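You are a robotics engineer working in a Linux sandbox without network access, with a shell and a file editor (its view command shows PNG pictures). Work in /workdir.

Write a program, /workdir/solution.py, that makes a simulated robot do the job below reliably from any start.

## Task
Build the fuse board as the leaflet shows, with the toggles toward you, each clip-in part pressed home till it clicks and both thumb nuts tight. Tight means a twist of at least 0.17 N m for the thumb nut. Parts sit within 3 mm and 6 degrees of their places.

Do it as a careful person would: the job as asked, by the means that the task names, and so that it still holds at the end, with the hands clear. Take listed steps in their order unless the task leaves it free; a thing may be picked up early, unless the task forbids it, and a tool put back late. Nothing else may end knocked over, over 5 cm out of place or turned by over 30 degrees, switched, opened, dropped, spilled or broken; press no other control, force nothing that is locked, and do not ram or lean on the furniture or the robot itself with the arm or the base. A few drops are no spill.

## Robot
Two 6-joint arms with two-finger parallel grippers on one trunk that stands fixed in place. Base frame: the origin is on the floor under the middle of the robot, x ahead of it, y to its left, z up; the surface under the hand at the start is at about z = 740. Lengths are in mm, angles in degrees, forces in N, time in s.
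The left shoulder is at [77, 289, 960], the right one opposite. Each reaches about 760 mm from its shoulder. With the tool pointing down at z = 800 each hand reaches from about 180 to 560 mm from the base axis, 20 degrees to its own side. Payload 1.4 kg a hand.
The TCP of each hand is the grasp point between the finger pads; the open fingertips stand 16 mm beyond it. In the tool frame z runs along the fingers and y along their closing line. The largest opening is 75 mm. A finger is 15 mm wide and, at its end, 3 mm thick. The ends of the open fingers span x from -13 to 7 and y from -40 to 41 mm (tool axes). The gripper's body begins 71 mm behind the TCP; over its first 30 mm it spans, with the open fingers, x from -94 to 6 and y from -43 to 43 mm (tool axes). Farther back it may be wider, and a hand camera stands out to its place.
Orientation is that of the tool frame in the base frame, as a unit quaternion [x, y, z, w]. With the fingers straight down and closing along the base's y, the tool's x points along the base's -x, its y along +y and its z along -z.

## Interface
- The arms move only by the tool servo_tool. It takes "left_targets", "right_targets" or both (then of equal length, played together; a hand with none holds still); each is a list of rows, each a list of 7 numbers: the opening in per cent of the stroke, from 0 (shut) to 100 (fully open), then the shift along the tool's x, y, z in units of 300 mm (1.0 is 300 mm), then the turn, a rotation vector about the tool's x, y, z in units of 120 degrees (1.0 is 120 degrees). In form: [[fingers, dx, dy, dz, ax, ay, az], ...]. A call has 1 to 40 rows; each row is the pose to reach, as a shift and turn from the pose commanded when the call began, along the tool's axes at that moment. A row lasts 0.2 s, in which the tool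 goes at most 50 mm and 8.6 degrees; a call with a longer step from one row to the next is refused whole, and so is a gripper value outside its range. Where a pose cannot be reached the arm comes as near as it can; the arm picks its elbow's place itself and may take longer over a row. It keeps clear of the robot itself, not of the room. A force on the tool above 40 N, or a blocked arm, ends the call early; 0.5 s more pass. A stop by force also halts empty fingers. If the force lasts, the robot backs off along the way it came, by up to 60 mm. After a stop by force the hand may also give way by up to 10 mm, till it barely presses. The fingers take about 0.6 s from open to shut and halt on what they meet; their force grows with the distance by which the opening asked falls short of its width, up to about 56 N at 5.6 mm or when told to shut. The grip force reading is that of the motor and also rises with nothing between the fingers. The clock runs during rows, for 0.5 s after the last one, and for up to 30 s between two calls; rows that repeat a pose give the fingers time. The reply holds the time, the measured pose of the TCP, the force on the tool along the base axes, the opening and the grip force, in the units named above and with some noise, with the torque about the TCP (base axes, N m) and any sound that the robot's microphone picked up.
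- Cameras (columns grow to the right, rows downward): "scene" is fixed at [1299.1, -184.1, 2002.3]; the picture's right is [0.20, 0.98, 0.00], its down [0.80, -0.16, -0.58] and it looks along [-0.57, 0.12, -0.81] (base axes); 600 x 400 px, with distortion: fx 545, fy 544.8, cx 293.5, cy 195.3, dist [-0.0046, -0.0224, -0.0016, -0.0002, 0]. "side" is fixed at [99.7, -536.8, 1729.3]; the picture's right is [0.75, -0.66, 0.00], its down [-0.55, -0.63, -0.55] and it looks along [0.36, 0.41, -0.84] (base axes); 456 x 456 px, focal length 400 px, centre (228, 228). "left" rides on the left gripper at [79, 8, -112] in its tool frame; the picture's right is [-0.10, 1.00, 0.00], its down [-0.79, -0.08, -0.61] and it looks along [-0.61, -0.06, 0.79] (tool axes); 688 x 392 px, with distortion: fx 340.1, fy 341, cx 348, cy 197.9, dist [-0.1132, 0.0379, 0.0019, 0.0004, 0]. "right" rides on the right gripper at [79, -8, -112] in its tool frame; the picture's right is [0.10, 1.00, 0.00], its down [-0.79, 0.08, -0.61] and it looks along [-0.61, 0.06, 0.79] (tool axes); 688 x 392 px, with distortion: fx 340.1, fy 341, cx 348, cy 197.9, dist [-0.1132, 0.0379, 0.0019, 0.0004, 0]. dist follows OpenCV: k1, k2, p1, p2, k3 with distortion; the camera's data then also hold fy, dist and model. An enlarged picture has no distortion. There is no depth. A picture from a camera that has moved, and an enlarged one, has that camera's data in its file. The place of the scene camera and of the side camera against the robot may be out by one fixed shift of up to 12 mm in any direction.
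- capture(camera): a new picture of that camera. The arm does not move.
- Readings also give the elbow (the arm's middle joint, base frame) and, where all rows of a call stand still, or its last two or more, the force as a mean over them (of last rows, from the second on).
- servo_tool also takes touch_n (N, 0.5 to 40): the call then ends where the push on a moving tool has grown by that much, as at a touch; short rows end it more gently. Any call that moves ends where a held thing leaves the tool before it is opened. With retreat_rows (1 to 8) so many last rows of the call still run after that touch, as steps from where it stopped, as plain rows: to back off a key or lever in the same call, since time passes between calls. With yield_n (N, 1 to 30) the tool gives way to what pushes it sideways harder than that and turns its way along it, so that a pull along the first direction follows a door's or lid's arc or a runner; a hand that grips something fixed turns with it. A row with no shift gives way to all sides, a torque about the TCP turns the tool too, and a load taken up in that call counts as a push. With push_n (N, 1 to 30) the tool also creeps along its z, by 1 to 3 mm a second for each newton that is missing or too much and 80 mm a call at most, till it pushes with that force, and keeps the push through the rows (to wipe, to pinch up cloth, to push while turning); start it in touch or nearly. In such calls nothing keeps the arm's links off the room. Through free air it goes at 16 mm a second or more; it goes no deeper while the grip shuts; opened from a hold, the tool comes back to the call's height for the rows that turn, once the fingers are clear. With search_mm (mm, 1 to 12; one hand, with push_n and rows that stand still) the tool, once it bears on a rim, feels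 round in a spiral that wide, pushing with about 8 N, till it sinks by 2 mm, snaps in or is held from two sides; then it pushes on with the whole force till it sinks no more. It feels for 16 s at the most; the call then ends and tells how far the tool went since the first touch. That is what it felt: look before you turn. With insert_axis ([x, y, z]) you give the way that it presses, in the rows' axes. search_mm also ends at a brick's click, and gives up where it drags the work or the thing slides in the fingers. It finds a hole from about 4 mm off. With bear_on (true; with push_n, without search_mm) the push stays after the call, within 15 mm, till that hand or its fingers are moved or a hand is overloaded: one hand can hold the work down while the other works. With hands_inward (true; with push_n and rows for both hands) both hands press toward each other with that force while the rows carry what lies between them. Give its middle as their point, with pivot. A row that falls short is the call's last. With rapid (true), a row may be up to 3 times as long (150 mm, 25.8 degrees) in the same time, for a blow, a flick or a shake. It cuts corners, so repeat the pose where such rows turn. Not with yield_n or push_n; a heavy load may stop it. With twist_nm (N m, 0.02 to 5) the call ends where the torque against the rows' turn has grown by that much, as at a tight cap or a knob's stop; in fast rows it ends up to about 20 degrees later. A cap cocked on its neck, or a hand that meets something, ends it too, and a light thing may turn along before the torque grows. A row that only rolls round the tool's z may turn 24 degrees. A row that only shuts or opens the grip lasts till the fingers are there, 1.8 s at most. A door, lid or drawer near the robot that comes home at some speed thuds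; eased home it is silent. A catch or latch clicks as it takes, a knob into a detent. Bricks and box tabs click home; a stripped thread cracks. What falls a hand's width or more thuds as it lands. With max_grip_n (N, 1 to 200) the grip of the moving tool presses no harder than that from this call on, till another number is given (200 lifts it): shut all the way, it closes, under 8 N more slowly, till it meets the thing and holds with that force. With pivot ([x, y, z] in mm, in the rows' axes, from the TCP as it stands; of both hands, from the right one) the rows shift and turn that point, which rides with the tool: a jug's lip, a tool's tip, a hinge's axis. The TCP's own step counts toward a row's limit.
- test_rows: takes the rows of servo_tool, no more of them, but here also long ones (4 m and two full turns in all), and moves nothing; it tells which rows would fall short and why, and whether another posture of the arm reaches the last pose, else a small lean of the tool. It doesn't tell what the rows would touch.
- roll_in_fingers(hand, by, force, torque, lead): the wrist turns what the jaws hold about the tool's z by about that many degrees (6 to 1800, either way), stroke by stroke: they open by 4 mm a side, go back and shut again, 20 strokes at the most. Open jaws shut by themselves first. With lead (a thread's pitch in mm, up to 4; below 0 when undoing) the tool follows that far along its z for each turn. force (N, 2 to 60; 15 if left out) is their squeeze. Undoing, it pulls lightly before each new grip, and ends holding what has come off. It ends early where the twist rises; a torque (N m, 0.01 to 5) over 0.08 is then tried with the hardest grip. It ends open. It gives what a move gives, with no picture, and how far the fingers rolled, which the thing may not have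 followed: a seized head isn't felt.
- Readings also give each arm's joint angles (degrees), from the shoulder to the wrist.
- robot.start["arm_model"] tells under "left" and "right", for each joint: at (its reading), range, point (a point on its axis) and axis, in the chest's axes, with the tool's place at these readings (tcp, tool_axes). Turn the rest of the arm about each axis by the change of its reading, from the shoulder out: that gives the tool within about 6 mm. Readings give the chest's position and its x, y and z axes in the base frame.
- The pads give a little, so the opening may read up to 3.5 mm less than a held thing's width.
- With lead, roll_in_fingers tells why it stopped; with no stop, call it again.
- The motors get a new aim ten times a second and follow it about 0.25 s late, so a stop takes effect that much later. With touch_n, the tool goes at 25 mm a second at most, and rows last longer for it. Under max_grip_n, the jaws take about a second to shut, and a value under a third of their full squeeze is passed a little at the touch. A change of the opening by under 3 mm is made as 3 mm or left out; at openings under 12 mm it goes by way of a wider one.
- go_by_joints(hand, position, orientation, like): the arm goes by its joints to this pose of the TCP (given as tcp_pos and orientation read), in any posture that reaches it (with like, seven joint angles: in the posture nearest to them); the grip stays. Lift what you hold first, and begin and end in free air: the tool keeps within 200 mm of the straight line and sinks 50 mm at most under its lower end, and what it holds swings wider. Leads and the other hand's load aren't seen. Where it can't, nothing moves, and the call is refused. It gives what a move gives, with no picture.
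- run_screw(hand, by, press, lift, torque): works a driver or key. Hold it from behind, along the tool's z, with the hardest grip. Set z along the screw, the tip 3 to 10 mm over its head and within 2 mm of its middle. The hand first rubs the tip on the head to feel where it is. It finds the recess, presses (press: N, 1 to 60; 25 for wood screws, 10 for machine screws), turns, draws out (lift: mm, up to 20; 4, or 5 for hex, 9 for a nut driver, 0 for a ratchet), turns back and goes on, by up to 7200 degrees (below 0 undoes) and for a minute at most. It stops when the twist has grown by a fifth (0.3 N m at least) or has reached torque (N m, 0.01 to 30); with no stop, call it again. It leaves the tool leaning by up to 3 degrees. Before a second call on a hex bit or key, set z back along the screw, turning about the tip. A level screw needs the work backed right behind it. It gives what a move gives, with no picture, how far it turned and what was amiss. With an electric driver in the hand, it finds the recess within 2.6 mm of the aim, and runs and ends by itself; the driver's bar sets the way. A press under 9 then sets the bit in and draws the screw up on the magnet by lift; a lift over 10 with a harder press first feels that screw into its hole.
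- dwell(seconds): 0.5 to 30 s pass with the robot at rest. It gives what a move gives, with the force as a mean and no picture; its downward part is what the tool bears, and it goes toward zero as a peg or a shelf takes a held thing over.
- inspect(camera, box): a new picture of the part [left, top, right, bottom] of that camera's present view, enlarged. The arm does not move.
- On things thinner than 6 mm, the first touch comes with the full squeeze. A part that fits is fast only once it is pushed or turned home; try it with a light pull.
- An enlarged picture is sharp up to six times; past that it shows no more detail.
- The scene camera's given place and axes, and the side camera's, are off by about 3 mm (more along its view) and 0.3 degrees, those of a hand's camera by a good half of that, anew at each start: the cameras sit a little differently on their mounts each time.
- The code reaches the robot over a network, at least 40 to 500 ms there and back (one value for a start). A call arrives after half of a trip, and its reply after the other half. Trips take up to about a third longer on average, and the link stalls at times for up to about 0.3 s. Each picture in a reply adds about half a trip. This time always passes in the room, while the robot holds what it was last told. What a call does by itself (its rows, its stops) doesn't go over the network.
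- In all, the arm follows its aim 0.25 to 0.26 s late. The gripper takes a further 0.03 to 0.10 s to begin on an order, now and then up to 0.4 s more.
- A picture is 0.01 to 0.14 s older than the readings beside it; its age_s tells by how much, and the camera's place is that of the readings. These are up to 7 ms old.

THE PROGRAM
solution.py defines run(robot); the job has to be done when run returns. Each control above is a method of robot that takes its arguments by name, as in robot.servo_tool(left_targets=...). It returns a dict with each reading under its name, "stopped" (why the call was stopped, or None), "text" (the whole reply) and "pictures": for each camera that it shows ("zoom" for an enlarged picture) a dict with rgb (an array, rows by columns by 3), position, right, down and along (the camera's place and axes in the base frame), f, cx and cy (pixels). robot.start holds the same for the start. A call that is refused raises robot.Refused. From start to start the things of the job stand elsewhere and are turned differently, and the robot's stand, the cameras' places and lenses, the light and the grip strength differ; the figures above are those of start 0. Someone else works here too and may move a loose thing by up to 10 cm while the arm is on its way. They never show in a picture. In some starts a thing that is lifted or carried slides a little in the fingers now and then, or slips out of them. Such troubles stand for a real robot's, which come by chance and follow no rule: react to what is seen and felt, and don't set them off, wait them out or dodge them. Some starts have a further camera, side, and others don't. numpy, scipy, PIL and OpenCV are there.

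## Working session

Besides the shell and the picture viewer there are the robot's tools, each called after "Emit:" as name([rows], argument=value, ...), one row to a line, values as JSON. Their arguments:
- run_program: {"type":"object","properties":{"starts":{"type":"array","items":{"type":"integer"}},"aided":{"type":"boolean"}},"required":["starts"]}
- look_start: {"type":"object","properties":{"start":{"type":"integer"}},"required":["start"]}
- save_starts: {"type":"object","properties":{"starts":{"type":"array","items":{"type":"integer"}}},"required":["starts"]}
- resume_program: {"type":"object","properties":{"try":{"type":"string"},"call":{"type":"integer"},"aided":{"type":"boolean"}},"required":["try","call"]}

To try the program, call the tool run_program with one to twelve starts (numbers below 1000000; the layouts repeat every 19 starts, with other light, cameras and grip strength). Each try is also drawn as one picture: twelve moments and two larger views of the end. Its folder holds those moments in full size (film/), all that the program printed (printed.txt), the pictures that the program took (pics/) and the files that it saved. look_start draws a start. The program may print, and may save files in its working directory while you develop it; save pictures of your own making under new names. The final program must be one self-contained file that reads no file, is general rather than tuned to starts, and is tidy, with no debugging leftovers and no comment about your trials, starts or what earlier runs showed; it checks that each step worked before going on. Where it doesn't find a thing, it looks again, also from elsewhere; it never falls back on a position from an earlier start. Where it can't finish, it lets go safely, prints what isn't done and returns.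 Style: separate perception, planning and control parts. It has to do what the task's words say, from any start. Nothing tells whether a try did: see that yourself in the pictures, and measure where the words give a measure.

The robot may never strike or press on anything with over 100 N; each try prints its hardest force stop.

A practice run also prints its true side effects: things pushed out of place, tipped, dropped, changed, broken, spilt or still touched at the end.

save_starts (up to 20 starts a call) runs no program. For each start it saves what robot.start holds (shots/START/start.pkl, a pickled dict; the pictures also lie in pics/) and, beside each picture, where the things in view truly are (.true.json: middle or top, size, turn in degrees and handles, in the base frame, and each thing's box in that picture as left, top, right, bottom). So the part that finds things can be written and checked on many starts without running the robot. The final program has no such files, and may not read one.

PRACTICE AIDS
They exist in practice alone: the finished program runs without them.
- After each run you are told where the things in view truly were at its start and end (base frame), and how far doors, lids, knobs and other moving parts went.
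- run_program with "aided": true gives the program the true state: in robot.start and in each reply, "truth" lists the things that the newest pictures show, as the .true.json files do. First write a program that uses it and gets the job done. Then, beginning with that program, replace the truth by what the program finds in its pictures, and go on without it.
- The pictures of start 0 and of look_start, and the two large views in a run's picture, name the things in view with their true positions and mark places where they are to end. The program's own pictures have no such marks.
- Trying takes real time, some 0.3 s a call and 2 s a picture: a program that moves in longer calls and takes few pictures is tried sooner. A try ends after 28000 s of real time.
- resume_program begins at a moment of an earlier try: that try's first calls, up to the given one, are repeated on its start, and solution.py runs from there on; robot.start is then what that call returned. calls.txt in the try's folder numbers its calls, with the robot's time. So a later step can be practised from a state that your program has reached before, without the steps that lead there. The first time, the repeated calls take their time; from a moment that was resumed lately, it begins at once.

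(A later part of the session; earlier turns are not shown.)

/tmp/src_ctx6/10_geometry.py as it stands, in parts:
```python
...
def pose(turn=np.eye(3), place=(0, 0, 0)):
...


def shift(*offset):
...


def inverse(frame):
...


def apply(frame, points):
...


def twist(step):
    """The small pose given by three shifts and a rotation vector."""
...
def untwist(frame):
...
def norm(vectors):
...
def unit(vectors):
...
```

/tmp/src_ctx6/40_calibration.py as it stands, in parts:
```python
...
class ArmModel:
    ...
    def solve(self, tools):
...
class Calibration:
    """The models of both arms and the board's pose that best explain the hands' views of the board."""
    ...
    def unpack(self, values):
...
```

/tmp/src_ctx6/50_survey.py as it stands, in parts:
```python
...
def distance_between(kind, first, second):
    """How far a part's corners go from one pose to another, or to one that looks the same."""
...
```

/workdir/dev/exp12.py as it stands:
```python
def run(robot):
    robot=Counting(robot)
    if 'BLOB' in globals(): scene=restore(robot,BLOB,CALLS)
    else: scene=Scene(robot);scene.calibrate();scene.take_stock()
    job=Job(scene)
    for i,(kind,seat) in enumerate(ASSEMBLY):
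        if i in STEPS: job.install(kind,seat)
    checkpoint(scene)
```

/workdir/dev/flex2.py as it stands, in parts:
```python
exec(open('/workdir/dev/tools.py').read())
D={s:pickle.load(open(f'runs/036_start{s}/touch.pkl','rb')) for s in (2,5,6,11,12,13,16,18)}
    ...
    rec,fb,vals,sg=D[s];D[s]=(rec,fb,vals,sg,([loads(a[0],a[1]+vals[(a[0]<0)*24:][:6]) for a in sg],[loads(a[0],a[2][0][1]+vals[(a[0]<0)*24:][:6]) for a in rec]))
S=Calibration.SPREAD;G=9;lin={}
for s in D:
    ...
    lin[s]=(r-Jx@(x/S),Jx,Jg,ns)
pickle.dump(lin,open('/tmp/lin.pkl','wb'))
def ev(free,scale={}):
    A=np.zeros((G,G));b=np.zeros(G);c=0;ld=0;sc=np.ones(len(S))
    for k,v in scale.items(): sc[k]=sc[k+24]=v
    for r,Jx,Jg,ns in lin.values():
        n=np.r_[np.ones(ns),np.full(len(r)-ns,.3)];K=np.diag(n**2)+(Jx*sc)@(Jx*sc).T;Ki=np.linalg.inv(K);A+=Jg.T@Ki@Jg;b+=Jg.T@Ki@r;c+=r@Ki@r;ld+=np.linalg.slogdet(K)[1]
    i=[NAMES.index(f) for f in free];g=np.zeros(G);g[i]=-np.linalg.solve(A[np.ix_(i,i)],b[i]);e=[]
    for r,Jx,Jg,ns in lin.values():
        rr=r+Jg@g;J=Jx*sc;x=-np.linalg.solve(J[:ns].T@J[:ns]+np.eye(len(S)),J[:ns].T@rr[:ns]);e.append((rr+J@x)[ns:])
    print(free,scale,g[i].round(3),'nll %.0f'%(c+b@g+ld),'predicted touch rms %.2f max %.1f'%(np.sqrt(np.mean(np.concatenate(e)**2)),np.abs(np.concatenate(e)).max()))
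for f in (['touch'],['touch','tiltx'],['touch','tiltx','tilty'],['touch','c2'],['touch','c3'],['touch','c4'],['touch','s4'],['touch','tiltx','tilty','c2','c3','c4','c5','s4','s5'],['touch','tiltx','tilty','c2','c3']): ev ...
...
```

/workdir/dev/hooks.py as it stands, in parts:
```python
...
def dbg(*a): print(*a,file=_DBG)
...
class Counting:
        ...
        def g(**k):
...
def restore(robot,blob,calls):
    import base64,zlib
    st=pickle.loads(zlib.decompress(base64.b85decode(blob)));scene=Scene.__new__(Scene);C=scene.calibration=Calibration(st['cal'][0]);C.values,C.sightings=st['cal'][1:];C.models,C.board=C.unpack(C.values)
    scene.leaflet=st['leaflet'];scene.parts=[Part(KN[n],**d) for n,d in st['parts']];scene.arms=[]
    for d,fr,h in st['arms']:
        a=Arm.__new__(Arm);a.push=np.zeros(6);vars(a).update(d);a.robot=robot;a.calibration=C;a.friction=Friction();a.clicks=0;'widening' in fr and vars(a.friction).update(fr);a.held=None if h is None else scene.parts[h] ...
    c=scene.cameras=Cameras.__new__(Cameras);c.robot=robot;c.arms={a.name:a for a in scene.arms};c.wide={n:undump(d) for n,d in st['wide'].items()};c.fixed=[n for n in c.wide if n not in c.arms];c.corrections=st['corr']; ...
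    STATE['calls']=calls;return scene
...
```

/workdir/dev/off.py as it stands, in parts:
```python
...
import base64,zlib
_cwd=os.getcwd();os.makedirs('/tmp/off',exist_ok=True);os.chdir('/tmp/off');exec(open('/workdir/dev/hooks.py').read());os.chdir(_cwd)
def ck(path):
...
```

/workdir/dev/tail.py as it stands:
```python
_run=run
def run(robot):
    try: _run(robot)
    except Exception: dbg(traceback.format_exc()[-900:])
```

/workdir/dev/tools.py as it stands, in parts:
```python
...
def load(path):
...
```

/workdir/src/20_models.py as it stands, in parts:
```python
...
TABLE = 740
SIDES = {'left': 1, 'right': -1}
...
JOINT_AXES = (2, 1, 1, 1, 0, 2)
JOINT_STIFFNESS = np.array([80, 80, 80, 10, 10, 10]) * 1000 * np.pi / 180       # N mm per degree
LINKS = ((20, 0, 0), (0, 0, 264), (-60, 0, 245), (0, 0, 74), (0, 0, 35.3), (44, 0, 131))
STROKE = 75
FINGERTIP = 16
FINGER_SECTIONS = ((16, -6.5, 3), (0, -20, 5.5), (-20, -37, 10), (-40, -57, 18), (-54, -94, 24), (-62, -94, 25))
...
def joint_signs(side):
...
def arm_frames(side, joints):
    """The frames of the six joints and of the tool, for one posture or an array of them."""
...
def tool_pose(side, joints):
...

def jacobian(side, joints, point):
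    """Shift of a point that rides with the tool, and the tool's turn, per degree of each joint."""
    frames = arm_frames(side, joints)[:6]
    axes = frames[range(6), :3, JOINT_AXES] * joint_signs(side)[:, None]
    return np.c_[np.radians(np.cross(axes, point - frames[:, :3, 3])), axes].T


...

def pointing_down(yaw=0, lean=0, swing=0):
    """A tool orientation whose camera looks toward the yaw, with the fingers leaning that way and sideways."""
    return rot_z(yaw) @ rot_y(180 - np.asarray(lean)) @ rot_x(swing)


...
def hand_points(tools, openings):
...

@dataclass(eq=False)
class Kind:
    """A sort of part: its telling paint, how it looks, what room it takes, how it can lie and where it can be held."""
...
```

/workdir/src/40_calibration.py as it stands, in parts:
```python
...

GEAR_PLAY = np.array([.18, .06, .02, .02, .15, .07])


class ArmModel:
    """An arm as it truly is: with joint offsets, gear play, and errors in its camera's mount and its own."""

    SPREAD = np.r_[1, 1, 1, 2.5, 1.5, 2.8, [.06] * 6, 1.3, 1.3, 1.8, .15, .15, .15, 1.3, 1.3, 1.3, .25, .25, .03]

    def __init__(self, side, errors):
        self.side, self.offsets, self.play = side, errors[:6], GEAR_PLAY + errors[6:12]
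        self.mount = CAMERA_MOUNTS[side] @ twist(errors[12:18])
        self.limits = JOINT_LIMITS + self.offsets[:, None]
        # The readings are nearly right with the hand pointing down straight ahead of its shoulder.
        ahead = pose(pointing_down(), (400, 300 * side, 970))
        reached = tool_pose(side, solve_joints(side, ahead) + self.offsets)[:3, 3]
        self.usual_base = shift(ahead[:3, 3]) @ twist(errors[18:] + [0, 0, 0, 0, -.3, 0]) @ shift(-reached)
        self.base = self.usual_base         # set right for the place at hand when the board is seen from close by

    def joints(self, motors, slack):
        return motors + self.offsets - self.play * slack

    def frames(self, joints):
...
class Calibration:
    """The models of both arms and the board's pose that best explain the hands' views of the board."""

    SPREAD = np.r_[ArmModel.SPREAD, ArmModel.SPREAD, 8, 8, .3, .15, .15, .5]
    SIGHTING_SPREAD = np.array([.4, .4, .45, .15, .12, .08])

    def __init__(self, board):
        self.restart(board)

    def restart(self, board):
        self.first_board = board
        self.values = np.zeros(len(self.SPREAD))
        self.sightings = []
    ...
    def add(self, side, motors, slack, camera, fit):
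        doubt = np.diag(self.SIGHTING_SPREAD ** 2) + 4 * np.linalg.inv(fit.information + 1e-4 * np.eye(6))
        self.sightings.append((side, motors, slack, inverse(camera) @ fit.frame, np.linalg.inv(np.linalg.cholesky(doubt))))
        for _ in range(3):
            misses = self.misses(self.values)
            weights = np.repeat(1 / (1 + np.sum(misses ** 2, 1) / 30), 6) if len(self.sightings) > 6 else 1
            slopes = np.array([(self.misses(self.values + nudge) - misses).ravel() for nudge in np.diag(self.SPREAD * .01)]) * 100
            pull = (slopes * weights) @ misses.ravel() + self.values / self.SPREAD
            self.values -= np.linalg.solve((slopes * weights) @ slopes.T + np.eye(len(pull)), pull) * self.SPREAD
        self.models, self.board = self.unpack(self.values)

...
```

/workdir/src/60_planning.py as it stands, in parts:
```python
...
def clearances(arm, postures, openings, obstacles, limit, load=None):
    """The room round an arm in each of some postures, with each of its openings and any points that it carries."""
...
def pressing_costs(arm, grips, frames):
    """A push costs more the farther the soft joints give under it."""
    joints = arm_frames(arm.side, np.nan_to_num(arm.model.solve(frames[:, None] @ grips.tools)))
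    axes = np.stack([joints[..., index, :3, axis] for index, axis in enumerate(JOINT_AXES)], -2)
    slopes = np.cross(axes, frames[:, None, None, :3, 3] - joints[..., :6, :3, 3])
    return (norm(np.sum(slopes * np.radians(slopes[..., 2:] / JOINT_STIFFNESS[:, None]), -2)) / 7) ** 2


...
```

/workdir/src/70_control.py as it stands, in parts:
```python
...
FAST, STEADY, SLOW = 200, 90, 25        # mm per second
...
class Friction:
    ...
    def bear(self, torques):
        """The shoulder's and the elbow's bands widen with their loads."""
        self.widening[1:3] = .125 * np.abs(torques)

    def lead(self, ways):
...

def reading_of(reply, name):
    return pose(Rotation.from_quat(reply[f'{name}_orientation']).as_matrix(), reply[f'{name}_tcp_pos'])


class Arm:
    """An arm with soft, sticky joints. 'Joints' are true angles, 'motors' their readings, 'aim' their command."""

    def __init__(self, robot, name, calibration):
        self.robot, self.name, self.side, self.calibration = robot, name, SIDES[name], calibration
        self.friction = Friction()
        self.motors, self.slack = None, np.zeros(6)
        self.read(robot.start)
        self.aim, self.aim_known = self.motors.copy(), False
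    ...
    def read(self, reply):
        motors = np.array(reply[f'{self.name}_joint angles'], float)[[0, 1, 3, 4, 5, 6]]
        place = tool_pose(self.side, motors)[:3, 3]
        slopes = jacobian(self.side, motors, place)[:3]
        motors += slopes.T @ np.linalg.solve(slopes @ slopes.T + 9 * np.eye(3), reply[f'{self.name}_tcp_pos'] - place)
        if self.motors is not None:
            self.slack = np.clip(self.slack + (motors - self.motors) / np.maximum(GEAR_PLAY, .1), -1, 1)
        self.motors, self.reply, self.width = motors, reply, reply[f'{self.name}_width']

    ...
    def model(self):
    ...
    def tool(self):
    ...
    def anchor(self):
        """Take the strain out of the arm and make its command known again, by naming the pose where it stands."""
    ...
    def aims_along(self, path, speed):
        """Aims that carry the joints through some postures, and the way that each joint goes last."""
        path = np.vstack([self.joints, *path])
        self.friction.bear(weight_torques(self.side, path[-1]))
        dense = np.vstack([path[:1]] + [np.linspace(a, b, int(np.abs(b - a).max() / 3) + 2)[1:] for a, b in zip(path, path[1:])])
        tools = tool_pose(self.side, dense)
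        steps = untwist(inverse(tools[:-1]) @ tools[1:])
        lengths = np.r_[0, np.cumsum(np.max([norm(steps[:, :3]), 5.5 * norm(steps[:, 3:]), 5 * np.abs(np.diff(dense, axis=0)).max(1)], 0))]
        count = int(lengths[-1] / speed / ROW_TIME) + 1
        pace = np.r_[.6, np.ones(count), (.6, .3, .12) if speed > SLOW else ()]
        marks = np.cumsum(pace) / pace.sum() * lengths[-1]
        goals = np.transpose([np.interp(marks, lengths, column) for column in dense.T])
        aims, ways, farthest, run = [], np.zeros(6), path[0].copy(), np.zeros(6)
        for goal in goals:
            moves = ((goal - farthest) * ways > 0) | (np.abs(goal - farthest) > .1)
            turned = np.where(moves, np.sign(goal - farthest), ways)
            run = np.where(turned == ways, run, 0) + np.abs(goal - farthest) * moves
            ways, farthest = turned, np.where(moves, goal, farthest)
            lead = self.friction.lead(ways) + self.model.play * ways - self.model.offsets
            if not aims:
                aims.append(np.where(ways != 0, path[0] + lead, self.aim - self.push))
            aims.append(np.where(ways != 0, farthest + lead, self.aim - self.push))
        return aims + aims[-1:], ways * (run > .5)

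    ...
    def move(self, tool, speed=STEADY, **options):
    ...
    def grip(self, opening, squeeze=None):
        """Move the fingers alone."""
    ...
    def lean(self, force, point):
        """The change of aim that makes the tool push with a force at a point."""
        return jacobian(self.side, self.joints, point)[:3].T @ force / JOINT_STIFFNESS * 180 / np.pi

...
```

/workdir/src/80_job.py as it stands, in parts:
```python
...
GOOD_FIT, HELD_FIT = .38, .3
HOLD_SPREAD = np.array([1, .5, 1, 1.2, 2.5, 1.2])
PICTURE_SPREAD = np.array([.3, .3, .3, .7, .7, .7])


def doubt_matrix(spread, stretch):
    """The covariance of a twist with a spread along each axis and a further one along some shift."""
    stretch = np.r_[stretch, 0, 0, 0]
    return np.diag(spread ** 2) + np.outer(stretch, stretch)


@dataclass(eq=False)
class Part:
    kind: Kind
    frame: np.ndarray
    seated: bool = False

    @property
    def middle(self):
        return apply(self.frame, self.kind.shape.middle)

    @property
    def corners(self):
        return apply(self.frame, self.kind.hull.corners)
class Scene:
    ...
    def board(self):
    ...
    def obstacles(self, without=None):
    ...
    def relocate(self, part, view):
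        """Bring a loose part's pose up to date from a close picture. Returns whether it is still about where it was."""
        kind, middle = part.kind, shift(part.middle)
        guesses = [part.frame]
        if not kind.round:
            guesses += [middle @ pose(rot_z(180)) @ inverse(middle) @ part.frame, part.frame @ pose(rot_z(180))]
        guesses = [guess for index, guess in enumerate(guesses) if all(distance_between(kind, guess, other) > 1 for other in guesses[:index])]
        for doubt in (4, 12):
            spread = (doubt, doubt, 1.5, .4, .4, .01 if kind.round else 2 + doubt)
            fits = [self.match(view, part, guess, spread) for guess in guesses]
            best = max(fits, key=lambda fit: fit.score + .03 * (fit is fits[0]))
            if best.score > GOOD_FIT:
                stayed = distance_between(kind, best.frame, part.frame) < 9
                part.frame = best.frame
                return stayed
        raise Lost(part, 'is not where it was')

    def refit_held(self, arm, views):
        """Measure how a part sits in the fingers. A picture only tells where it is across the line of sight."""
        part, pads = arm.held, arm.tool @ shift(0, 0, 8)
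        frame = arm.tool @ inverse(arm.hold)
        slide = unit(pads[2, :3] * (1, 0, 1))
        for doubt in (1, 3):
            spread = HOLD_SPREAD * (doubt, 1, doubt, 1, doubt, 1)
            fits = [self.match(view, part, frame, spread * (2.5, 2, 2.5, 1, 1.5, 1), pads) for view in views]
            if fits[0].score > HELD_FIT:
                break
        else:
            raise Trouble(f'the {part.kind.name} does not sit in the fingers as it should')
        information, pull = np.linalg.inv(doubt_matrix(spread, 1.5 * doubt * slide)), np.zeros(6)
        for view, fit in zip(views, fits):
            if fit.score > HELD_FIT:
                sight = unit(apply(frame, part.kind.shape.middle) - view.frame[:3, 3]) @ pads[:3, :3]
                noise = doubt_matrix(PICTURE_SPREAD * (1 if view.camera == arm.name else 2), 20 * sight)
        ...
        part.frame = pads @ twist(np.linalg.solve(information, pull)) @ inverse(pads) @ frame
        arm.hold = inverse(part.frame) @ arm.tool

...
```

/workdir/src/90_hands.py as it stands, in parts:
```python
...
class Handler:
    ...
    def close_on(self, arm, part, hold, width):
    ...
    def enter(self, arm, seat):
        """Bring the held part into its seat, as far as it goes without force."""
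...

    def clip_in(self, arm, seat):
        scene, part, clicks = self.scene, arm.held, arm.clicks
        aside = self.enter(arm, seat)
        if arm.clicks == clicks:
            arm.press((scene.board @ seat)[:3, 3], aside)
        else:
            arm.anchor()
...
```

```bash
cd /workdir && cat > dev/flex3.py <<'E'
exec(open('/workdir/dev/tools.py').read())
src=open('dev/flex2.py').read();exec(src[src.index("D={s"):src.index("S=Calibration.SPREAD")])
lin=pickle.load(open('/tmp/lin.pkl','rb'));S=Calibration.SPREAD
names=['tiltx','tilty','c2','c3','c4','c5','s4','s5','touch']+['o%d'%i for i in range(1,7)]+['p%d'%i for i in range(1,7)]+['mx','my','mz','mrx','mry','mrz','bx','by','bz']
mirror=[1]*12+[-1,1,1,1,-1,-1,1,-1,1]
L={}
for s,(r,Jx,Jg,ns) in lin.items():
    extra=np.array([(Jx[:,k]+mirror[k]*Jx[:,24+k])/S[k] for k in range(21)]).T
    L[s]=(r,Jx,np.c_[Jg,extra],ns)
def ev(free,scale={},var={},show=True):
    G=len(names);A=np.zeros((G,G));b=np.zeros(G);c=0;ld=0;sc=np.ones(len(S));Js=[]
    for k,v in scale.items(): sc[k]=sc[k+24]=v
    for r,Jx,Jg,ns in L.values():
        J=np.c_[Jx*sc,np.array([Jg[:,names.index(k)]*v for k,v in var.items()]).reshape(len(var),len(r)).T];Js.append(J)
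        n=np.r_[np.ones(ns)*.75,np.full(len(r)-ns,.3)];K=np.diag(n**2)+J@J.T;Ki=np.linalg.inv(K);A+=Jg.T@Ki@Jg;b+=Jg.T@Ki@r;c+=r@Ki@r;ld+=np.linalg.slogdet(K)[1]
    i=[names.index(f) for f in free];g=np.zeros(G);g[i]=-np.linalg.solve(A[np.ix_(i,i)],b[i]);e=[]
    for (r,Jx,Jg,ns),J in zip(L.values(),Js):
        rr=r+Jg@g;x=-np.linalg.solve(J[:ns].T@J[:ns]+np.eye(J.shape[1]),J[:ns].T@rr[:ns]);e.append((rr+J@x)[ns:])
    e=np.concatenate(e);nll=c+b@g+ld
    if show: print({f:round(g[k],3) for f,k in zip(free,i)},scale,var,'nll %.0f'%nll,'touch rms %.2f max %.1f'%(np.sqrt(np.mean(e**2)),np.abs(e).max()))
    return nll
free=['touch']
for it in range(9):
    best=min((n for n in names if n not in free),key=lambda n:ev(free+[n],show=False));free.append(best)
    if it in(2,4,6,8): ev(free)
    else: print(best,'%.0f'%ev(free,show=False))
base=ev(free,show=False)
for k in range(24): print(k,[round(ev(free,{k:v},show=False)-base) for v in (.3,.6,1.6,2.5)],end='; ')
print()
for k,v in (('c2',.01),('c3',.03),('c4',.1),('c4',.2),('s4',.05),('touch',.3),('touch',.6)): print(k,v,round(ev(free,{},{k:v},False)-base),end='; ')
E
timeout 550 python3 dev/flex3.py 2>&1 | sed 's/np.float64//g'
```

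```text
tilty 1248
c5 1213
{'touch': (-0.202), 'tilty': (-0.498), 'c5': (0.652), 'c4': (0.287)} {} {} nll 1176 touch rms 1.03 max 4.1
c2 1157
{'touch': (-0.308), 'tilty': (-0.557), 'c5': (0.669), 'c4': (0.364), 'c2': (0.029), 'bz': (2.036)} {} {} nll 1139 touch rms 0.92 max 4.3
c3 1126
{'touch': (-0.288), 'tilty': (-0.598), 'c5': (0.615), 'c4': (0.344), 'c2': (0.023), 'bz': (3.156), 'c3': (0.087), 'mrx': (0.121)} {} {} nll 1119 touch rms 0.86 max 4.1
my 1113
{'touch': (-0.983), 'tilty': (-0.59), 'c5': (0.443), 'c4': (0.277), 'c2': (0.027), 'bz': (2.437), 'c3': (0.071), 'mrx': (0.163), 'my': (1.181), 's4': (0.052)} {} {} nll 1110 touch rms 0.85 max 4.0
0 [-2, -8, 12, 25]; 1 [-19, -11, 12, 26]; 2 [-23, -13, 13, 27]; 3 [134, 15, 4, 14]; 4 [118, 12, 5, 16]; 5 [27, -4, 11, 23]; 6 [-14, -9, 12, 25]; 7 [-5, -5, 9, 20]; 8 [-16, -9, 12, 24]; 9 [7, 1, 5, 15]; 10 [0, -1, 5, 14]; 11 [-7, -5, 8, 19]; 12 [19, 2, 6, 17]; 13 [20, 3, 6, 17]; 14 [6, -6, 11, 24]; 15 [-4, -4, 9, 20]; 16 [-2, -1, 5, 13]; 17 [-2, -1, 3, 9]; 18 [-1, -1, 1, 4]; 19 [0, -2, 5, 11]; 20 [-17, -11, 13, 26]; 21 [49, 3, 8, 20]; 22 [10, 2, 4, 13]; 23 [0, 0, 0, 0]; 
c2 0.01 5; c3 0.03 3; c4 0.1 2; c4 0.2 7; s4 0.05 1; touch 0.3 2; touch 0.6 5; 
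```

```bash
cd /workdir && python3 - <<'E'
def sub(path, old, new, count=1):
    s=open(path).read()
    assert old in s, (path, old)
    open(path,'w').write(s.replace(old,new,count))
s=open('src/20_models.py').read()
i=s.index('def jacobian(');j=s.index('def pointing_down(')
s=s[:i]+'''def joint_axes(side, frames):
    return np.stack([frames[..., index, :3, axis] for index, axis in enumerate(JOINT_AXES)], -2) * joint_signs(side)[:, None]


def levers(side, frames, point):
    """The shift of a point that rides with the tool, per radian of each joint."""
    return np.cross(joint_axes(side, frames), point[..., None, :] - frames[..., :6, :3, 3])


def weight_torques(side, joints):
    """Roughly how hard the arm's own weight pulls on each joint, in N m."""
    frames = arm_frames(side, joints)
    return sum(-.00981 * mass * levers(side, frames, (frames[..., link, :3, :] @ (*middle, 1)))[..., 2] * (np.arange(6) <= link)
               for link, middle, mass in LINK_MASSES)


'''+s[j:]
s=s.replace('''STROKE = 75
''','''LINK_MASSES = ((1, (0, 0, 150), 1.5), (2, (-50, 0, 130), 1.2), (3, (0, 0, 40), .5), (6, (-35, 0, -110), 1))
STROKE = 75
''').replace('''JOINT_STIFFNESS = np.array([80, 80, 80, 10, 10, 10]) * 1000 * np.pi / 180       # N mm per degree''','''JOINT_STIFFNESS = np.array([80, 80, 80, 10, 10, 10]) * 1000       # N mm per radian''')
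open('src/20_models.py','w').write(s)
sub('src/40_calibration.py','''GEAR_PLAY = np.array([.18, .06, .02, .02, .15, .07])
''','''GEAR_PLAY = np.array([.18, .06, .02, .02, .15, .07])
GEAR_GIVE = np.array([0, .027, .08, .34, .55, 0])       # degrees per N m
''')
sub('src/40_calibration.py','with joint offsets, gear play, and errors','with joint offsets, gears that play and give, and errors')
sub('src/40_calibration.py','np.r_[1, 1, 1, 2.5, 1.5, 2.8, [.06] * 6, 1.3, 1.3, 1.8, .15, .15, .15, 1.3, 1.3, 1.3, .25, .25, .03]','np.r_[.7, .5, .5, 2.5, 1.5, 2.2, [.04] * 6, 1.3, 1.3, 1.4, .12, .12, .12, 1.2, 1.2, .8, .25, .25, .03]')
sub('src/40_calibration.py','errors[18:] + [0, 0, 0, 0, -.3, 0]','errors[18:] + [0, 0, 3, 0, -.89, 0]')
sub('src/40_calibration.py','''    def joints(self, motors, slack):
        return motors + self.offsets - self.play * slack
''','''    def excess(self, joints, slack):
        """By how much the joints are beyond their readings."""
        return self.offsets - self.play * slack + GEAR_GIVE * weight_torques(self.side, joints)

    def joints(self, motors, slack):
        return motors + self.excess(motors + self.offsets, slack)
''')
sub('src/70_control.py','''np.abs(torques)''','''np.abs(torques[1:3])''')
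sub('src/70_control.py','''        place = tool_pose(self.side, motors)[:3, 3]
        slopes = jacobian(self.side, motors, place)[:3]
        motors += slopes.T @ np.linalg.solve(slopes @ slopes.T + 9 * np.eye(3), reply[f'{self.name}_tcp_pos'] - place)
''','''        frames = arm_frames(self.side, motors)
        slopes = np.radians(levers(self.side, frames, frames[6, :3, 3]))
        motors += slopes @ np.linalg.solve(slopes.T @ slopes + 9 * np.eye(3), reply[f'{self.name}_tcp_pos'] - frames[6, :3, 3])
''')
sub('src/70_control.py','''lead = self.friction.lead(ways) + self.model.play * ways - self.model.offsets''','''lead = self.friction.lead(ways) - self.model.excess(goal, ways)''')
sub('src/70_control.py','''        return jacobian(self.side, self.joints, point)[:3].T @ force / JOINT_STIFFNESS * 180 / np.pi''','''        return np.degrees(levers(self.side, self.model.frames(self.joints), point) @ force / JOINT_STIFFNESS)''')
s=open('src/70_control.py').read()
i=s.index('def reading_of');j=s.index('class Arm:');open('src/70_control.py','w').write(s[:i]+s[j:])
sub('src/60_planning.py','''    joints = arm_frames(arm.side, np.nan_to_num(arm.model.solve(frames[:, None] @ grips.tools)))
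    axes = np.stack([joints[..., index, :3, axis] for index, axis in enumerate(JOINT_AXES)], -2)
    slopes = np.cross(axes, frames[:, None, None, :3, 3] - joints[..., :6, :3, 3])
    return (norm(np.sum(slopes * np.radians(slopes[..., 2:] / JOINT_STIFFNESS[:, None]), -2)) / 7) ** 2
''','''    postures = np.nan_to_num(arm.model.solve(frames[:, None] @ grips.tools))
    slopes = levers(arm.side, arm_frames(arm.side, postures), frames[:, None, :3, 3])
    return (norm(np.sum(slopes * slopes[..., 2:] / JOINT_STIFFNESS[:, None], -2)) / 5) ** 2
''')
# vision: shared fusion
s=open('src/80_job.py').read()
i=s.index('def doubt_matrix');j=s.index('@dataclass(eq=False)\nclass Part')
s=s[:i]+s[j:]
s=s.replace("PICTURE_SPREAD = np.array([.3, .3, .3, .7, .7, .7])\n","")
i=s.index("        information, pull = np.linalg.inv(doubt_matrix(spread, 1.5");j=s.index("        arm.hold = inverse(part.frame) @ arm.tool")
s=s[:i]+'''        good = [(view, fit) for view, fit in zip(views, fits) if fit.score > HELD_FIT]
        part.frame = weigh_fits(part.kind.shape, frame, pads, doubt_matrix(spread, 1.5 * doubt * slide), good, 20)
'''+s[j:]
s=s.replace('''            best = max(fits, key=lambda fit: fit.score + .03 * (fit is fits[0]))
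            if best.score > GOOD_FIT:
                stayed = distance_between(kind, best.frame, part.frame) < 9
                part.frame = best.frame
                return stayed
''','''            guess, best = max(zip(guesses, fits), key=lambda pair: pair[1].score + .03 * (pair[1] is fits[0]))
            if best.score > GOOD_FIT:
                frame = weigh_fits(kind.shape, guess, middle, np.diag(np.square((20, 20, 1, .2, .2, 20))), [(view, best)], 110 / kind.shape.radius)
                stayed, part.frame = distance_between(kind, frame, part.frame) < 9, frame
                return stayed
''')
open('src/80_job.py','w').write(s)
open('src/30_vision.py','a').write('''

def doubt_matrix(spread, stretch):
    """The covariance of a twist with a spread along each axis and a further one along some shift."""
    stretch = np.r_[stretch, 0, 0, 0]
    return np.diag(np.square(spread)) + np.outer(stretch, stretch)


def weigh_fits(shape, frame, pivot, doubt, sightings, depth_spread):
    """The likeliest pose from an expected one and some views' fits, which tell little along their lines of sight."""
    information, pull = np.linalg.inv(doubt), np.zeros(6)
    for view, fit in sightings:
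        sight = unit(apply(frame, shape.middle) - view.frame[:3, 3]) @ pivot[:3, :3]
        noise = doubt_matrix(np.repeat((.3, .7), 3) * (1 if view.camera in SIDES else 2), depth_spread * sight)
        weight = np.linalg.inv(noise + 4 * np.linalg.inv(fit.information + 1e-4 * np.eye(6)))
        information, pull = information + weight, pull + weight @ untwist(inverse(pivot) @ fit.frame @ inverse(frame) @ pivot)
    return pivot @ twist(np.linalg.solve(information, pull)) @ inverse(pivot) @ frame
''')
sub('src/40_calibration.py','''        self.sightings.append((side, motors, slack, inverse(camera) @ fit.frame, np.linalg.inv(np.linalg.cholesky(doubt))))
''','''        self.sightings.append((side, motors, slack, inverse(camera) @ fit.frame, np.linalg.inv(np.linalg.cholesky(doubt))))
        self.refit()

    def refit(self):
''')
sub('src/40_calibration.py','np.array([.4, .4, .45, .15, .12, .08])','np.array([.32, .32, .36, .12, .1, .07])')
sub('dev/hooks.py',"C.models,C.board=C.unpack(C.values)\n","C.refit()\n")
E
cat > /tmp/t.py <<'E'
exec(open('/workdir/dev/tools.py').read())
E=[]
for s in (2,5,6,11,12,13,16,18):
    rec,fb,vals,sg=pickle.load(open(f'runs/036_start{s}/touch.pkl','rb'));C=Calibration(fb);C.sightings=sg;t=time.time();C.refit();C.refit()
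    e=[hand_points(C.models[sd].tool(C.models[sd].joints(o[0][1],o[0][2])),0)[:,2].min()-TABLE for sd,T,o in rec if abs(o[2][0]-o[0][0])<8];E+=e
    print(s,np.round(e,1),C.board[:2,3],'%.1fs'%(time.time()-t))
print(np.mean(E),np.std(E))
E
python3 /tmp/t.py
```

```text
2 [-0.5 -0.5 -0.6 -0.5 -0.4 -0.6 -0.6 -0.4 -0.3 -0.7 -0.6 -0.7 -0.7 -0.1  0.3 -0.1  0.2] [485.07  50.87] 0.5s
5 [-0.2 -0.2 -0.4 -0.1  0.1 -0.5 -0.6 -0.6 -0.6 -0.1  0.3 -0.2  0. ] [484.42   0.57] 0.5s
6 [-0.4 -0.3 -0.6 -0.4 -0.4 -0.4 -0.3 -0.2 -0.4 -0.6 -0.4  0.   0.9  1.2  1.7  1.5  1.2  1. ] [484.09   0.34] 0.5s
11 [-0.7 -0.6 -0.3 -0.7 -0.4 -0.1 -0.3  0.5  0.6 -1.4 -1.5 -0.8 -0.6] [483.73 -49.73] 0.5s
12 [-0.1 -0.2 -0.2 -0.4  0.1 -0.3  0.1  0.2 -0.2 -0.3  0.1 -0.4 -0.6] [ 483.75 -100.65] 0.5s
13 [-0.7 -0.7 -1.  -1.  -0.9 -1.1 -1.4 -1.2 -1.3 -1.4 -1.1 -2.9 -5.7 -3.6] [484.61   0.09] 0.5s
16 [-0.1  0.1 -0.3  0.2 -0.4 -0.2  0.6 -1.1 -0.8 -0.7 -0.9  0.5 -0.5 -0.2] [ 482.76 -100.79] 0.5s
18 [-1.7  0.1 -1.5 -0.5 -0.4  0.5 -0.1 -0.2 -0.7 -0.6  0.1  0.  -0.1  0.5] [484.84 100.4 ] 0.5s
-0.40752776484855685 0.8583333993440954
```

```bash
cd /workdir && python3 - <<'E'
def sub(path, old, new, count=1):
    s=open(path).read()
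    assert old in s, (path, old)
    open(path,'w').write(s.replace(old,new,count))
sub('src/90_hands.py','''    def clip_in(self, arm, seat):
        scene, part, clicks = self.scene, arm.held, arm.clicks
        aside = self.enter(arm, seat)
        if arm.clicks == clicks:
''','''    def raise_grip(self, arm, frame):
        """Where the fingers would keep a part from going home, take it again a little higher."""
        tools = pose(place=np.outer(np.arange(7), Z)) @ frame @ arm.hold
        room = clearances(arm, arm.model.solve(tools), [arm.width], self.scene.obstacles(arm.held), 2.5)
        if room[0] < min(1.2, room[-1] - 1):
            part, width = arm.held, arm.width + 1
            arm.anchor()
            arm.held = None
            arm.grip(width + 7)
            arm.move(shift(Z) @ tools[room.argmax()], SLOW, free=False)
            part.frame = shift(Z) @ frame
            self.close_on(arm, part, inverse(frame) @ tools[room.argmax()], width)

    def clip_in(self, arm, seat):
        scene, part, clicks = self.scene, arm.held, arm.clicks
        aside = self.enter(arm, seat)
        if arm.clicks == clicks:
            self.raise_grip(arm, scene.board @ seat)
''')
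E
python3 dev/resume.py runs/022_start0/ck224.pkl "VERB=0;STEPS=range(2,15)" && dev/build.sh dev/hooks.py dev/exp12.py dev/blob.py dev/tail.py
cat > dev/log.sh <<'E'
#!/bin/bash
# log.sh RUN [from] : condensed debug log
grep -v "refit\|register\|settle\|CHECK\|  grip \|match\|reach \[" /workdir/runs/$1*/dbg.txt -h | cut -c1-${3:-150} | tail -n +${2:-1}
E
chmod +x dev/log.sh
```

```text
2232 solution.py
```

Emit:
resume_program(try="022_start0", call=224, aided=true)

```text
start 0: the program ran to its end; ended at 1566 s after 659 calls; force stops 2, the hardest at 51 N; side effects: none; picture: runs/037_start0/film.png
truly, at the start (base frame, mm): fuse board hood middle [681.0, 383.0, 772.0], turned -62.0 degrees; red toggle main switch middle [704.0, -395.0, 758.0], turned 148.0 degrees; blue toggle safety switch middle [370.0, -521.0, 758.0], turned -96.0 degrees; green toggle breaker middle [506.0, -345.0, 776.0], turned -84.0 degrees; orange toggle breaker middle [446.0, -208.0, 776.0], turned -77.0 degrees; black toggle breaker middle [481.0, -397.0, 776.0], turned -81.0 degrees; black toggle breaker middle [588.0, -390.0, 776.0], turned -90.0 degrees; purple toggle breaker middle [438.0, -269.0, 776.0], turned -67.0 degrees; yellow toggle breaker middle [462.0, -446.0, 776.0], turned -97.0 degrees; end stop middle [600.0, -248.0, 745.0], turned -64.0 degrees; end stop middle [532.0, -199.0, 745.0], turned 172.0 degrees; blue terminal bar middle [273.0, -298.0, 747.0], turned -94.0 degrees; green terminal bar middle [338.0, -160.0, 747.0], turned -74.0 degrees; cable grommet middle [292.0, 272.0, 752.0], turned 15.0 degrees; cable grommet middle [250.0, 376.0, 752.0], turned 55.0 degrees; cable grommet middle [357.0, 4.0, 752.0], turned 35.0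 degrees
truly, at the end (base frame, mm): fuse board hood middle [681.0, 383.0, 772.0], turned -62.0 degrees; red toggle main switch middle [485.0, 72.0, 796.0], turned -90.0 degrees; blue toggle safety switch middle [485.0, 36.0, 796.0], turned -90.0 degrees; green toggle breaker middle [485.0, 9.0, 796.0], turned -90.0 degrees; orange toggle breaker middle [485.0, -9.0, 796.0], turned -90.0 degrees; black toggle breaker middle [485.0, -27.0, 796.0], turned -90.0 degrees; black toggle breaker middle [485.0, -45.0, 796.0], turned -90.0 degrees; purple toggle breaker middle [485.0, -63.0, 796.0], turned -90.0 degrees; yellow toggle breaker middle [485.0, -81.0, 796.0], turned -90.0 degrees; end stop middle [485.0, -95.0, 777.0], turned -91.0 degrees; end stop middle [485.0, 96.0, 777.0], turned 90.0 degrees; blue terminal bar middle [413.0, 46.0, 769.0], turned -90.0 degrees; green terminal bar middle [413.0, -50.0, 769.0], turned 90.0 degrees; cable grommet middle [553.0, -60.0, 770.0], turned -86.0 degrees; cable grommet middle [553.0, 0.0, 770.0], turned -38.0 degrees; cable grommet middle [553.0, 60.0, 770.0], turned 6.0 degrees
```

```bash
cd /workdir; dev/log.sh 037 1 130 | grep -v "measured\|^    at" 
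```

```text
STEP 2 grommet
MOVE grommet left seat 4.8 at [357.   3.] grip [ 4.4  0.  24.9] [-0.4  0.  -0.9] [ 0.9  0.  -0.4] 28 goal [551.6  60.4 756.9] 12s
      said[261] heard: snap
    anchor [1.6, -1.6, 16.4] clicks 1
STEP 3 grommet
MOVE grommet left seat 6.0 at [249. 376.] grip [-5.4  0.  24.3] [ 0.5  0.  -0.9] [-0.9  0.  -0.5] 28 goal [551.8   0.4 756.9] 6s
      said[290] heard: snap
    anchor [-7.5, 4.4, 21.8] clicks 2
STEP 4 grommet
MOVE grommet right seat 5.8 at [291. 272.] grip [ 6.3  0.  23.5] [-0.6  0.  -0.8] [ 0.8  0.  -0.6] 28 goal [552.1 -59.6 757. ] 3s
      said[329] heard: snap
    anchor [-10.9, -0.7, 21.7] clicks 1
STEP 5 end stop
MOVE end stop right set down 8.6 at [ 528. -198.] grip [-14.9   5.   21. ] [1. 0. 0.] [0. 1. 0.] 30.0 goal [262.3 121.7 744.9] 7s
TROUBLE the end stop lies otherwise than was thought ['advance', 'take']
MOVE end stop right set down 8.6 at [ 532. -199.] grip [-14.7   0.   21.2] [ 1.   0.  -0.1] [0.1 0.  1. ] 48.0 goal [279.7  81.8 7
MOVE end stop left seat 6.8 at [274.  63.] grip [-13.6   0.   36.4] [ 0.8  0.  -0.6] [-0.6  0.  -0.8] 48.0 goal [483.5  95.1 758.5
    anchor [4.2, -1.8, 2.4] clicks 2
      said[389] heard: snap
    anchor [2.3, -1.7, 13.9] clicks 3
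STEP 6 red main switch
MOVE red main switch right set down 6.0 at [ 706. -394.] grip [19.   0.  61.7] [-0.7  0.  -0.7] [-0.7  0.   0.7] 45.0 goal [275.2 
MOVE red main switch left seat 2.1 at [275. -54.] grip [ 0.  -2.2 70.7] [ 0.   0.1 -1. ] [ 0.  -1.  -0.1] 35.6 goal [483.5  72.1 7
      said[463] heard: snap
    anchor [-1.8, -1.6, 25.3] clicks 4
STEP 7 blue safety switch
MOVE blue safety switch right seat 5.2 at [ 372. -523.] grip [ 8.3  0.  61.2] [-0.9  0.  -0.5] [ 0.5  0.  -0.9] 45.0 goal [483.7  
      said[516] heard: snap
    anchor [-5.1, -13.2, 21.1] clicks 2
STEP 8 green breaker
MOVE green breaker right seat 4.5 at [ 507. -345.] grip [11.   0.  65.5] [-0.4  0.  -0.9] [ 0.9  0.  -0.4] 45.0 goal [483.8   9.1 
      said[554] heard: snap
    anchor [2.8, -1.4, 18.8] clicks 3
STEP 9 orange breaker
MOVE orange breaker right seat 4.2 at [ 447. -208.] grip [11.   0.  65.5] [-0.4  0.  -0.9] [ 0.9  0.  -0.4] 45.0 goal [483.9  -8.9
      said[586] heard: snap
    anchor [-9.5, -5.6, 0.1] clicks 4
STEP 10 black breaker
MOVE black breaker right seat 5.2 at [ 481. -397.] grip [ 6.6  0.  72.3] [-0.1  0.  -1. ] [ 1.   0.  -0.1] 45.0 goal [483.9 -26.9 
      said[637] heard: snap
    anchor [3.1, 0.3, 21.0] clicks 5
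STEP 11 black breaker
MOVE black breaker right set down 5.2 at [ 590. -390.] grip [ 0.  -4.4 32.9] [ 0.   0.4 -0.9] [ 0.  -0.9 -0.4] 17.8 goal [ 310. -5
MOVE black breaker right seat 3.7 at [ 310. -545.] grip [ 4.6  0.  63.7] [-0.1  0.  -1. ] [-1.   0.   0.1] 45.0 goal [484.  -44.9 
      said[703] stopped in row 8 (right hand): the force on the tool passed its limit at 40 N (the readings are from after the sto
TROUBLE stopped in row 8 (right hand): the force on the tool passed its limit at 40 N (the readings are from after the stop); the 
    anchor [0.0, -0.5, 0.8] clicks 5
MOVE black breaker right seat 3.1 at [486. -44.] grip [ 6.3  0.2 64.7] [-0.1 -0.  -1. ] [-1.   0.   0.1] 45.2 goal [484.  -44.9 75
      said[728] heard: snap
    anchor [-1.4, -2.0, 22.8] clicks 6
STEP 12 purple breaker
MOVE purple breaker right seat 3.3 at [ 437. -271.] grip [ 4.6  0.  63.7] [-0.1  0.  -1. ] [-1.   0.   0.1] 45.0 goal [484.1 -62.9
      said[769] heard: snap
    anchor [-0.2, -2.5, 17.5] clicks 7
STEP 13 yellow breaker
MOVE yellow breaker right seat 2.9 at [ 463. -447.] grip [ 4.6  0.  63.7] [-0.1  0.  -1. ] [-1.   0.   0.1] 45.0 goal [484.1 -80.9
      said[807] heard: snap
    anchor [-2.4, -2.6, 21.0] clicks 8
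STEP 14 end stop
MOVE end stop right set down 9.2 at [ 602. -247.] grip [-15.    0.   14.6] [1.  0.  0.1] [-0.1  0.   1. ] 48.0 goal [ 305.3 -338.2
MOVE end stop right seat 6.4 at [ 306. -356.] grip [13.6  0.  19.4] [-0.8  0.  -0.6] [ 0.6  0.  -0.8] 48.0 goal [484.2 -94.9 758.6
      said[880] heard: snap | stopped in row 5 (right hand): the force on the tool passed its limit at 51 N (the readings are from
    anchor [-5.8, -1.3, 3.9] clicks 9
```

```bash
cd /workdir && awk '/STEP 9/,/STEP 10/' runs/037_start0/dbg.txt | cut -c1-150 | tail -12; awk '/goal \[484.  -44.9/,/TROUBLE/' runs/037_start0/dbg.txt | cut -c1-250 | head -24;  awk '/STEP 14/,0' runs/037_start0/dbg.txt | cut -c1-200 | tail -22; grep -c . runs/037_start0/calls.txt; grep CHECK runs/037_start0/dbg.txt | tail -3
```

```text
    register [-0.3 -2.  -0.6  0.1 -0.3 -0.1] v122
    refit [ 0.4  0.1 -0.9  0.1 -0.1  0. ] TRUE-est [ 0.3 -0.6  0.7] tilt 6 yaw -90.0
    measured [ 6.5 -2.4 17.5  6.   0.1  0.2]
    at [-2.9  1.2 21.4  6.7  0.4  0. ] [-6.2, -5.7, -1.3] 
    at [-3.5  1.9  2.6  7.2  0.3 -0. ] [1.6, -2.3, 1.6] 
    at [-1.6  3.8  1.6  6.6  0.1 -0. ] [-9.1, -6.0, 1.7] 
      said[586] heard: snap
    at [-4.8  0.2 -0.9  0.   0.5  0.5] [-9.5, -5.6, 0.1] 
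    anchor [-9.5, -5.6, 0.1] clicks 4
    grip right (57.4,) 57.3 0.0
CHECKPOINT 589 t 884.0
STEP 10 black breaker
MOVE black breaker right seat 3.7 at [ 310. -545.] grip [ 4.6  0.  63.7] [-0.1  0.  -1. ] [-1.   0.   0.1] 45.0 goal [484.  -44.9 758.6] 1s
    settle 2 [ 0.1  1.3 -2.  -0.4  0.1 -0. ]
    reach [-0.8  0.8 -0.4 -0.3  0.1  0.1] q [-58.  31. 110.  41.  83.  77.]
    grip right (0, 200) 44.2 55.6
    refit [ 0.5 -0.2  0.9 -0.3 -0.2 -0. ] TRUE-est [ 2.1  2.  -0.4] tilt 1 yaw -135.0
CHECKPOINT 674 t 884.0
    refit [ 0.  -0.1  0.1 -0.1 -0.  -0. ] TRUE-est [0.1 4.  1.6] tilt 6 yaw -89.0
    register [ 2.8 -1.1  0.8  0.2  0.2 -0.2] v156
    refit [ 0.4  0.1 -0.3  0.   0.1 -0.1] TRUE-est [1.2 0.8 1.4] tilt 6 yaw -89.0
    measured [-2.1  0.9 87.8 -6.2  0.3  1.1]
    settle 2 [-0.3  1.7 -0.8 -0.3 -0.2 -0. ]
    at [ 3.6  3.5 21.9 -5.8  0.1 -0. ] [-0.5, -0.2, 0.9] [ 21.  53.  61.  70.  80. 112.]
    register [-2.3  1.5 -0.9 -0.  -0.2  0.2] v160
    refit [-0.1  0.   0.2 -0.  -0.1 -0. ] TRUE-est [0.7 0.8 0.9] tilt 6 yaw -90.0
    measured [ 7.2  4.5 22.3 -5.8 -0.3 -0.1]
    settle 2 [ 0.1  0.5  2.1 -0.2  0.1 -0. ]
    register [-0.1 -0.   0.1  0.   0.   0. ] v164
    refit [-0.  -0.   0.  -0.   0.1 -0. ] TRUE-est [1.3 0.2 1.1] tilt 6 yaw -90.0
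    measured [ 5.3  2.9 17.1 -5.9  0.2  0.1]
    at [-0.6  1.2 17.3 -6.5  0.5  0. ] [-6.6, -4.3, -1.2] 
    at [-2.3  3.5  2.9 -6.   0.2  0.1] [1.4, -1.0, 4.2] 
    at [-1.  -3.7  1.2 -6.6  0.   0.3] [9.8, 1.5, 1.0] 
      said[703] stopped in row 8 (right hand): the force on the tool passed its limit at 40 N (the readings are from after the stop); the commanded pose is now the measured one
TROUBLE stopped in row 8 (right hand): the force on the tool passed its limit at 40 N (the readings are from after the stop); the commanded pose is now the measured one ['advance', 'clip_in', 'enter', 'move', 'follow', 'send']
    settle 2 [0.4 0.6 0.4 0.1 0.3 0.3]
    at [ 4.3  2.7 20.  -6.2 -0.  -0. ] [0.4, -0.1, 2.0] [ 10.  49.  87.  39.  37. -74.]
    register [-0.7  0.6 -0.7  0.1  0.2  0.3] v219
    refit [-1.1 -0.1  1.6 -0.6 -0.3 -0.4] TRUE-est [ 0.4 -2.8  0.6] tilt 7 yaw -90.0
    measured [ 3.4  1.3 20.9 -6.6  0.   0.6]
    settle 2 [-0.6 -0.5 -0.9  0.2 -0.3 -0.3]
    register [ 0.7 -0.2 -0.5  0.   0.2 -0. ] v223
    refit [-2.1  0.2  3.3 -0.  -1.7  0. ] TRUE-est [ 1.3 -6.1  0.1] tilt 6 yaw -90.0
    measured [ 2.5  2.7 19.4 -5.7  1.8  0. ]
    settle 1 [-0.1 -0.  -0.3  0.1  0.2  0. ]
    register [ 0.2  0.4 -0.1  0.   0.1  0. ] v227
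    refit [-1.6  0.1  2.8 -0.  -1.2  0.1] TRUE-est [ 0.7 -9.5  0.5] tilt 6 yaw -90.0
    measured [ 2.4  2.2 19.  -5.9  0.9 -0.1]
    settle 1 [-0.1  0.   0.  -0.1 -0.2 -0.2]
    at [-5.4  1.1 20.6 -6.1  0.2  0.5] [5.3, -0.2, -1.9] 
    at [-5.4  1.8  6.2 -5.7  0.3  0.6] [0.1, -0.7, 4.5] 
    at [-7.2 -1.6  4.8 -6.3  1.3  0.7] [4.5, -0.9, 8.2] 
    at [-7.1 -1.5  6.1 -0.4  2.3  0.4] [3.3, -1.3, 0.7] 
      said[880] heard: snap | stopped in row 5 (right hand): the force on the tool passed its limit at 51 N (the readings are from after the stop); the commanded pose is now the measured one
    anchor [-5.8, -1.3, 3.9] clicks 9
    grip right (60.1,) 60.3 0.0
CHECKPOINT 883 t 884.0
883
CHECKPOINT 810 t 884.0
CHECKPOINT 838 t 884.0
CHECKPOINT 883 t 884.0
```

View /workdir/runs/037_start0/film.png

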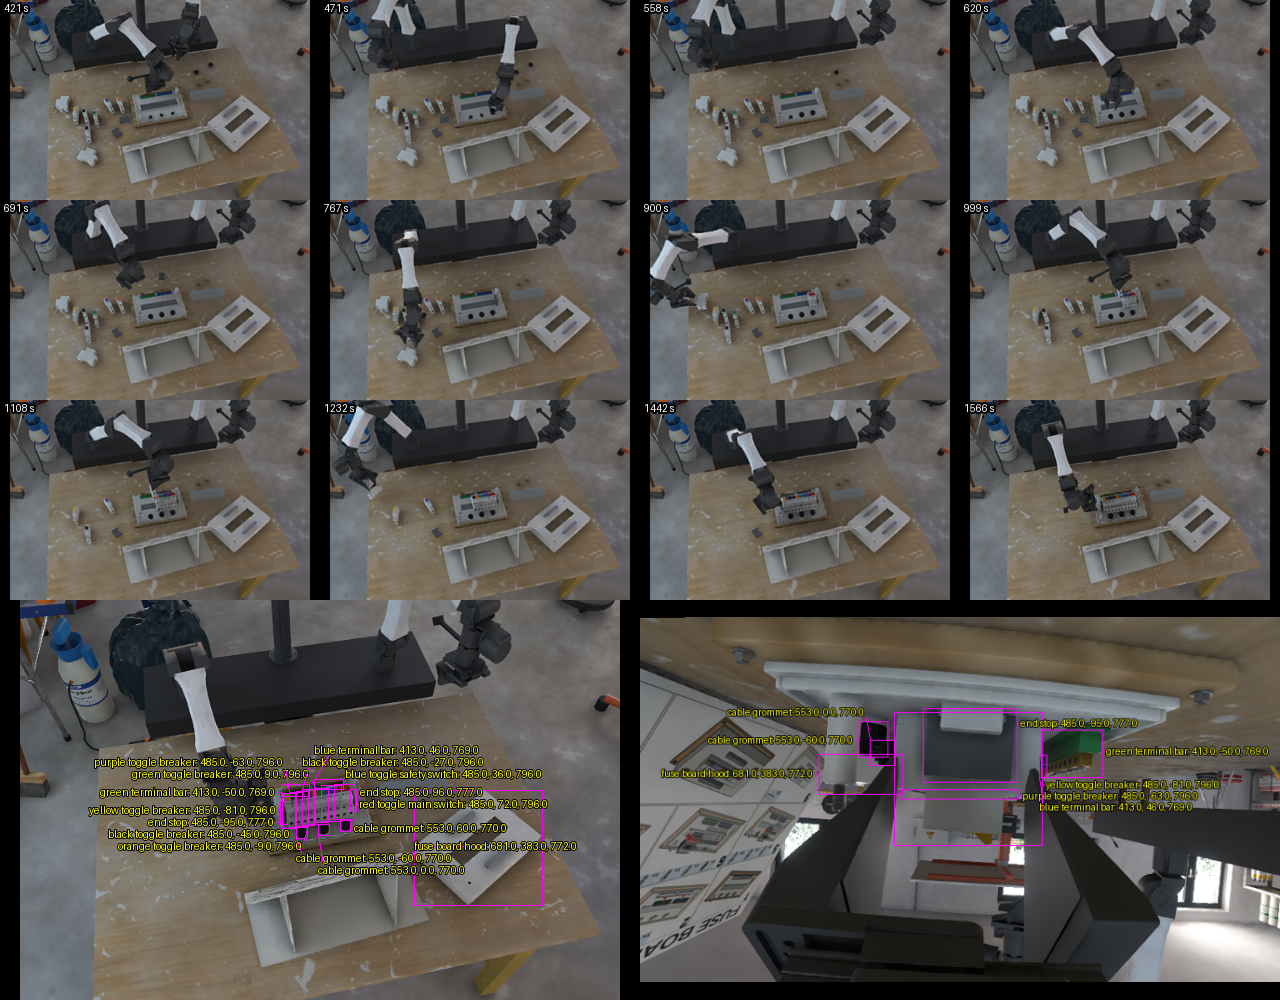

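```bash
cd /workdir && python3 dev/m.py 037_start0 3 220 221 222 228 229 230; grep -n "^70[0-4]\b\|^87[6-9]\b\|^880\b" runs/037_start0/calls.txt | cut -c1-220; sed -n '700,704p' runs/037_start0/calls.txt | cut -c1-300
```

```text
700:700 1263.4 s servo_tool
701:701 1265.4 s servo_tool
702:702 1267.2 s servo_tool
703:703 1269.2 s servo_tool
704:704 1270.0 s go_by_joints
876:876 1552.2 s servo_tool
877:877 1553.6 s servo_tool
878:878 1556.6 s servo_tool
879:879 1559.6 s servo_tool
880:880 1561.0 s servo_tool
700 1263.4 s servo_tool
701 1265.4 s servo_tool
702 1267.2 s servo_tool
703 1269.2 s servo_tool
704 1270.0 s go_by_joints
```

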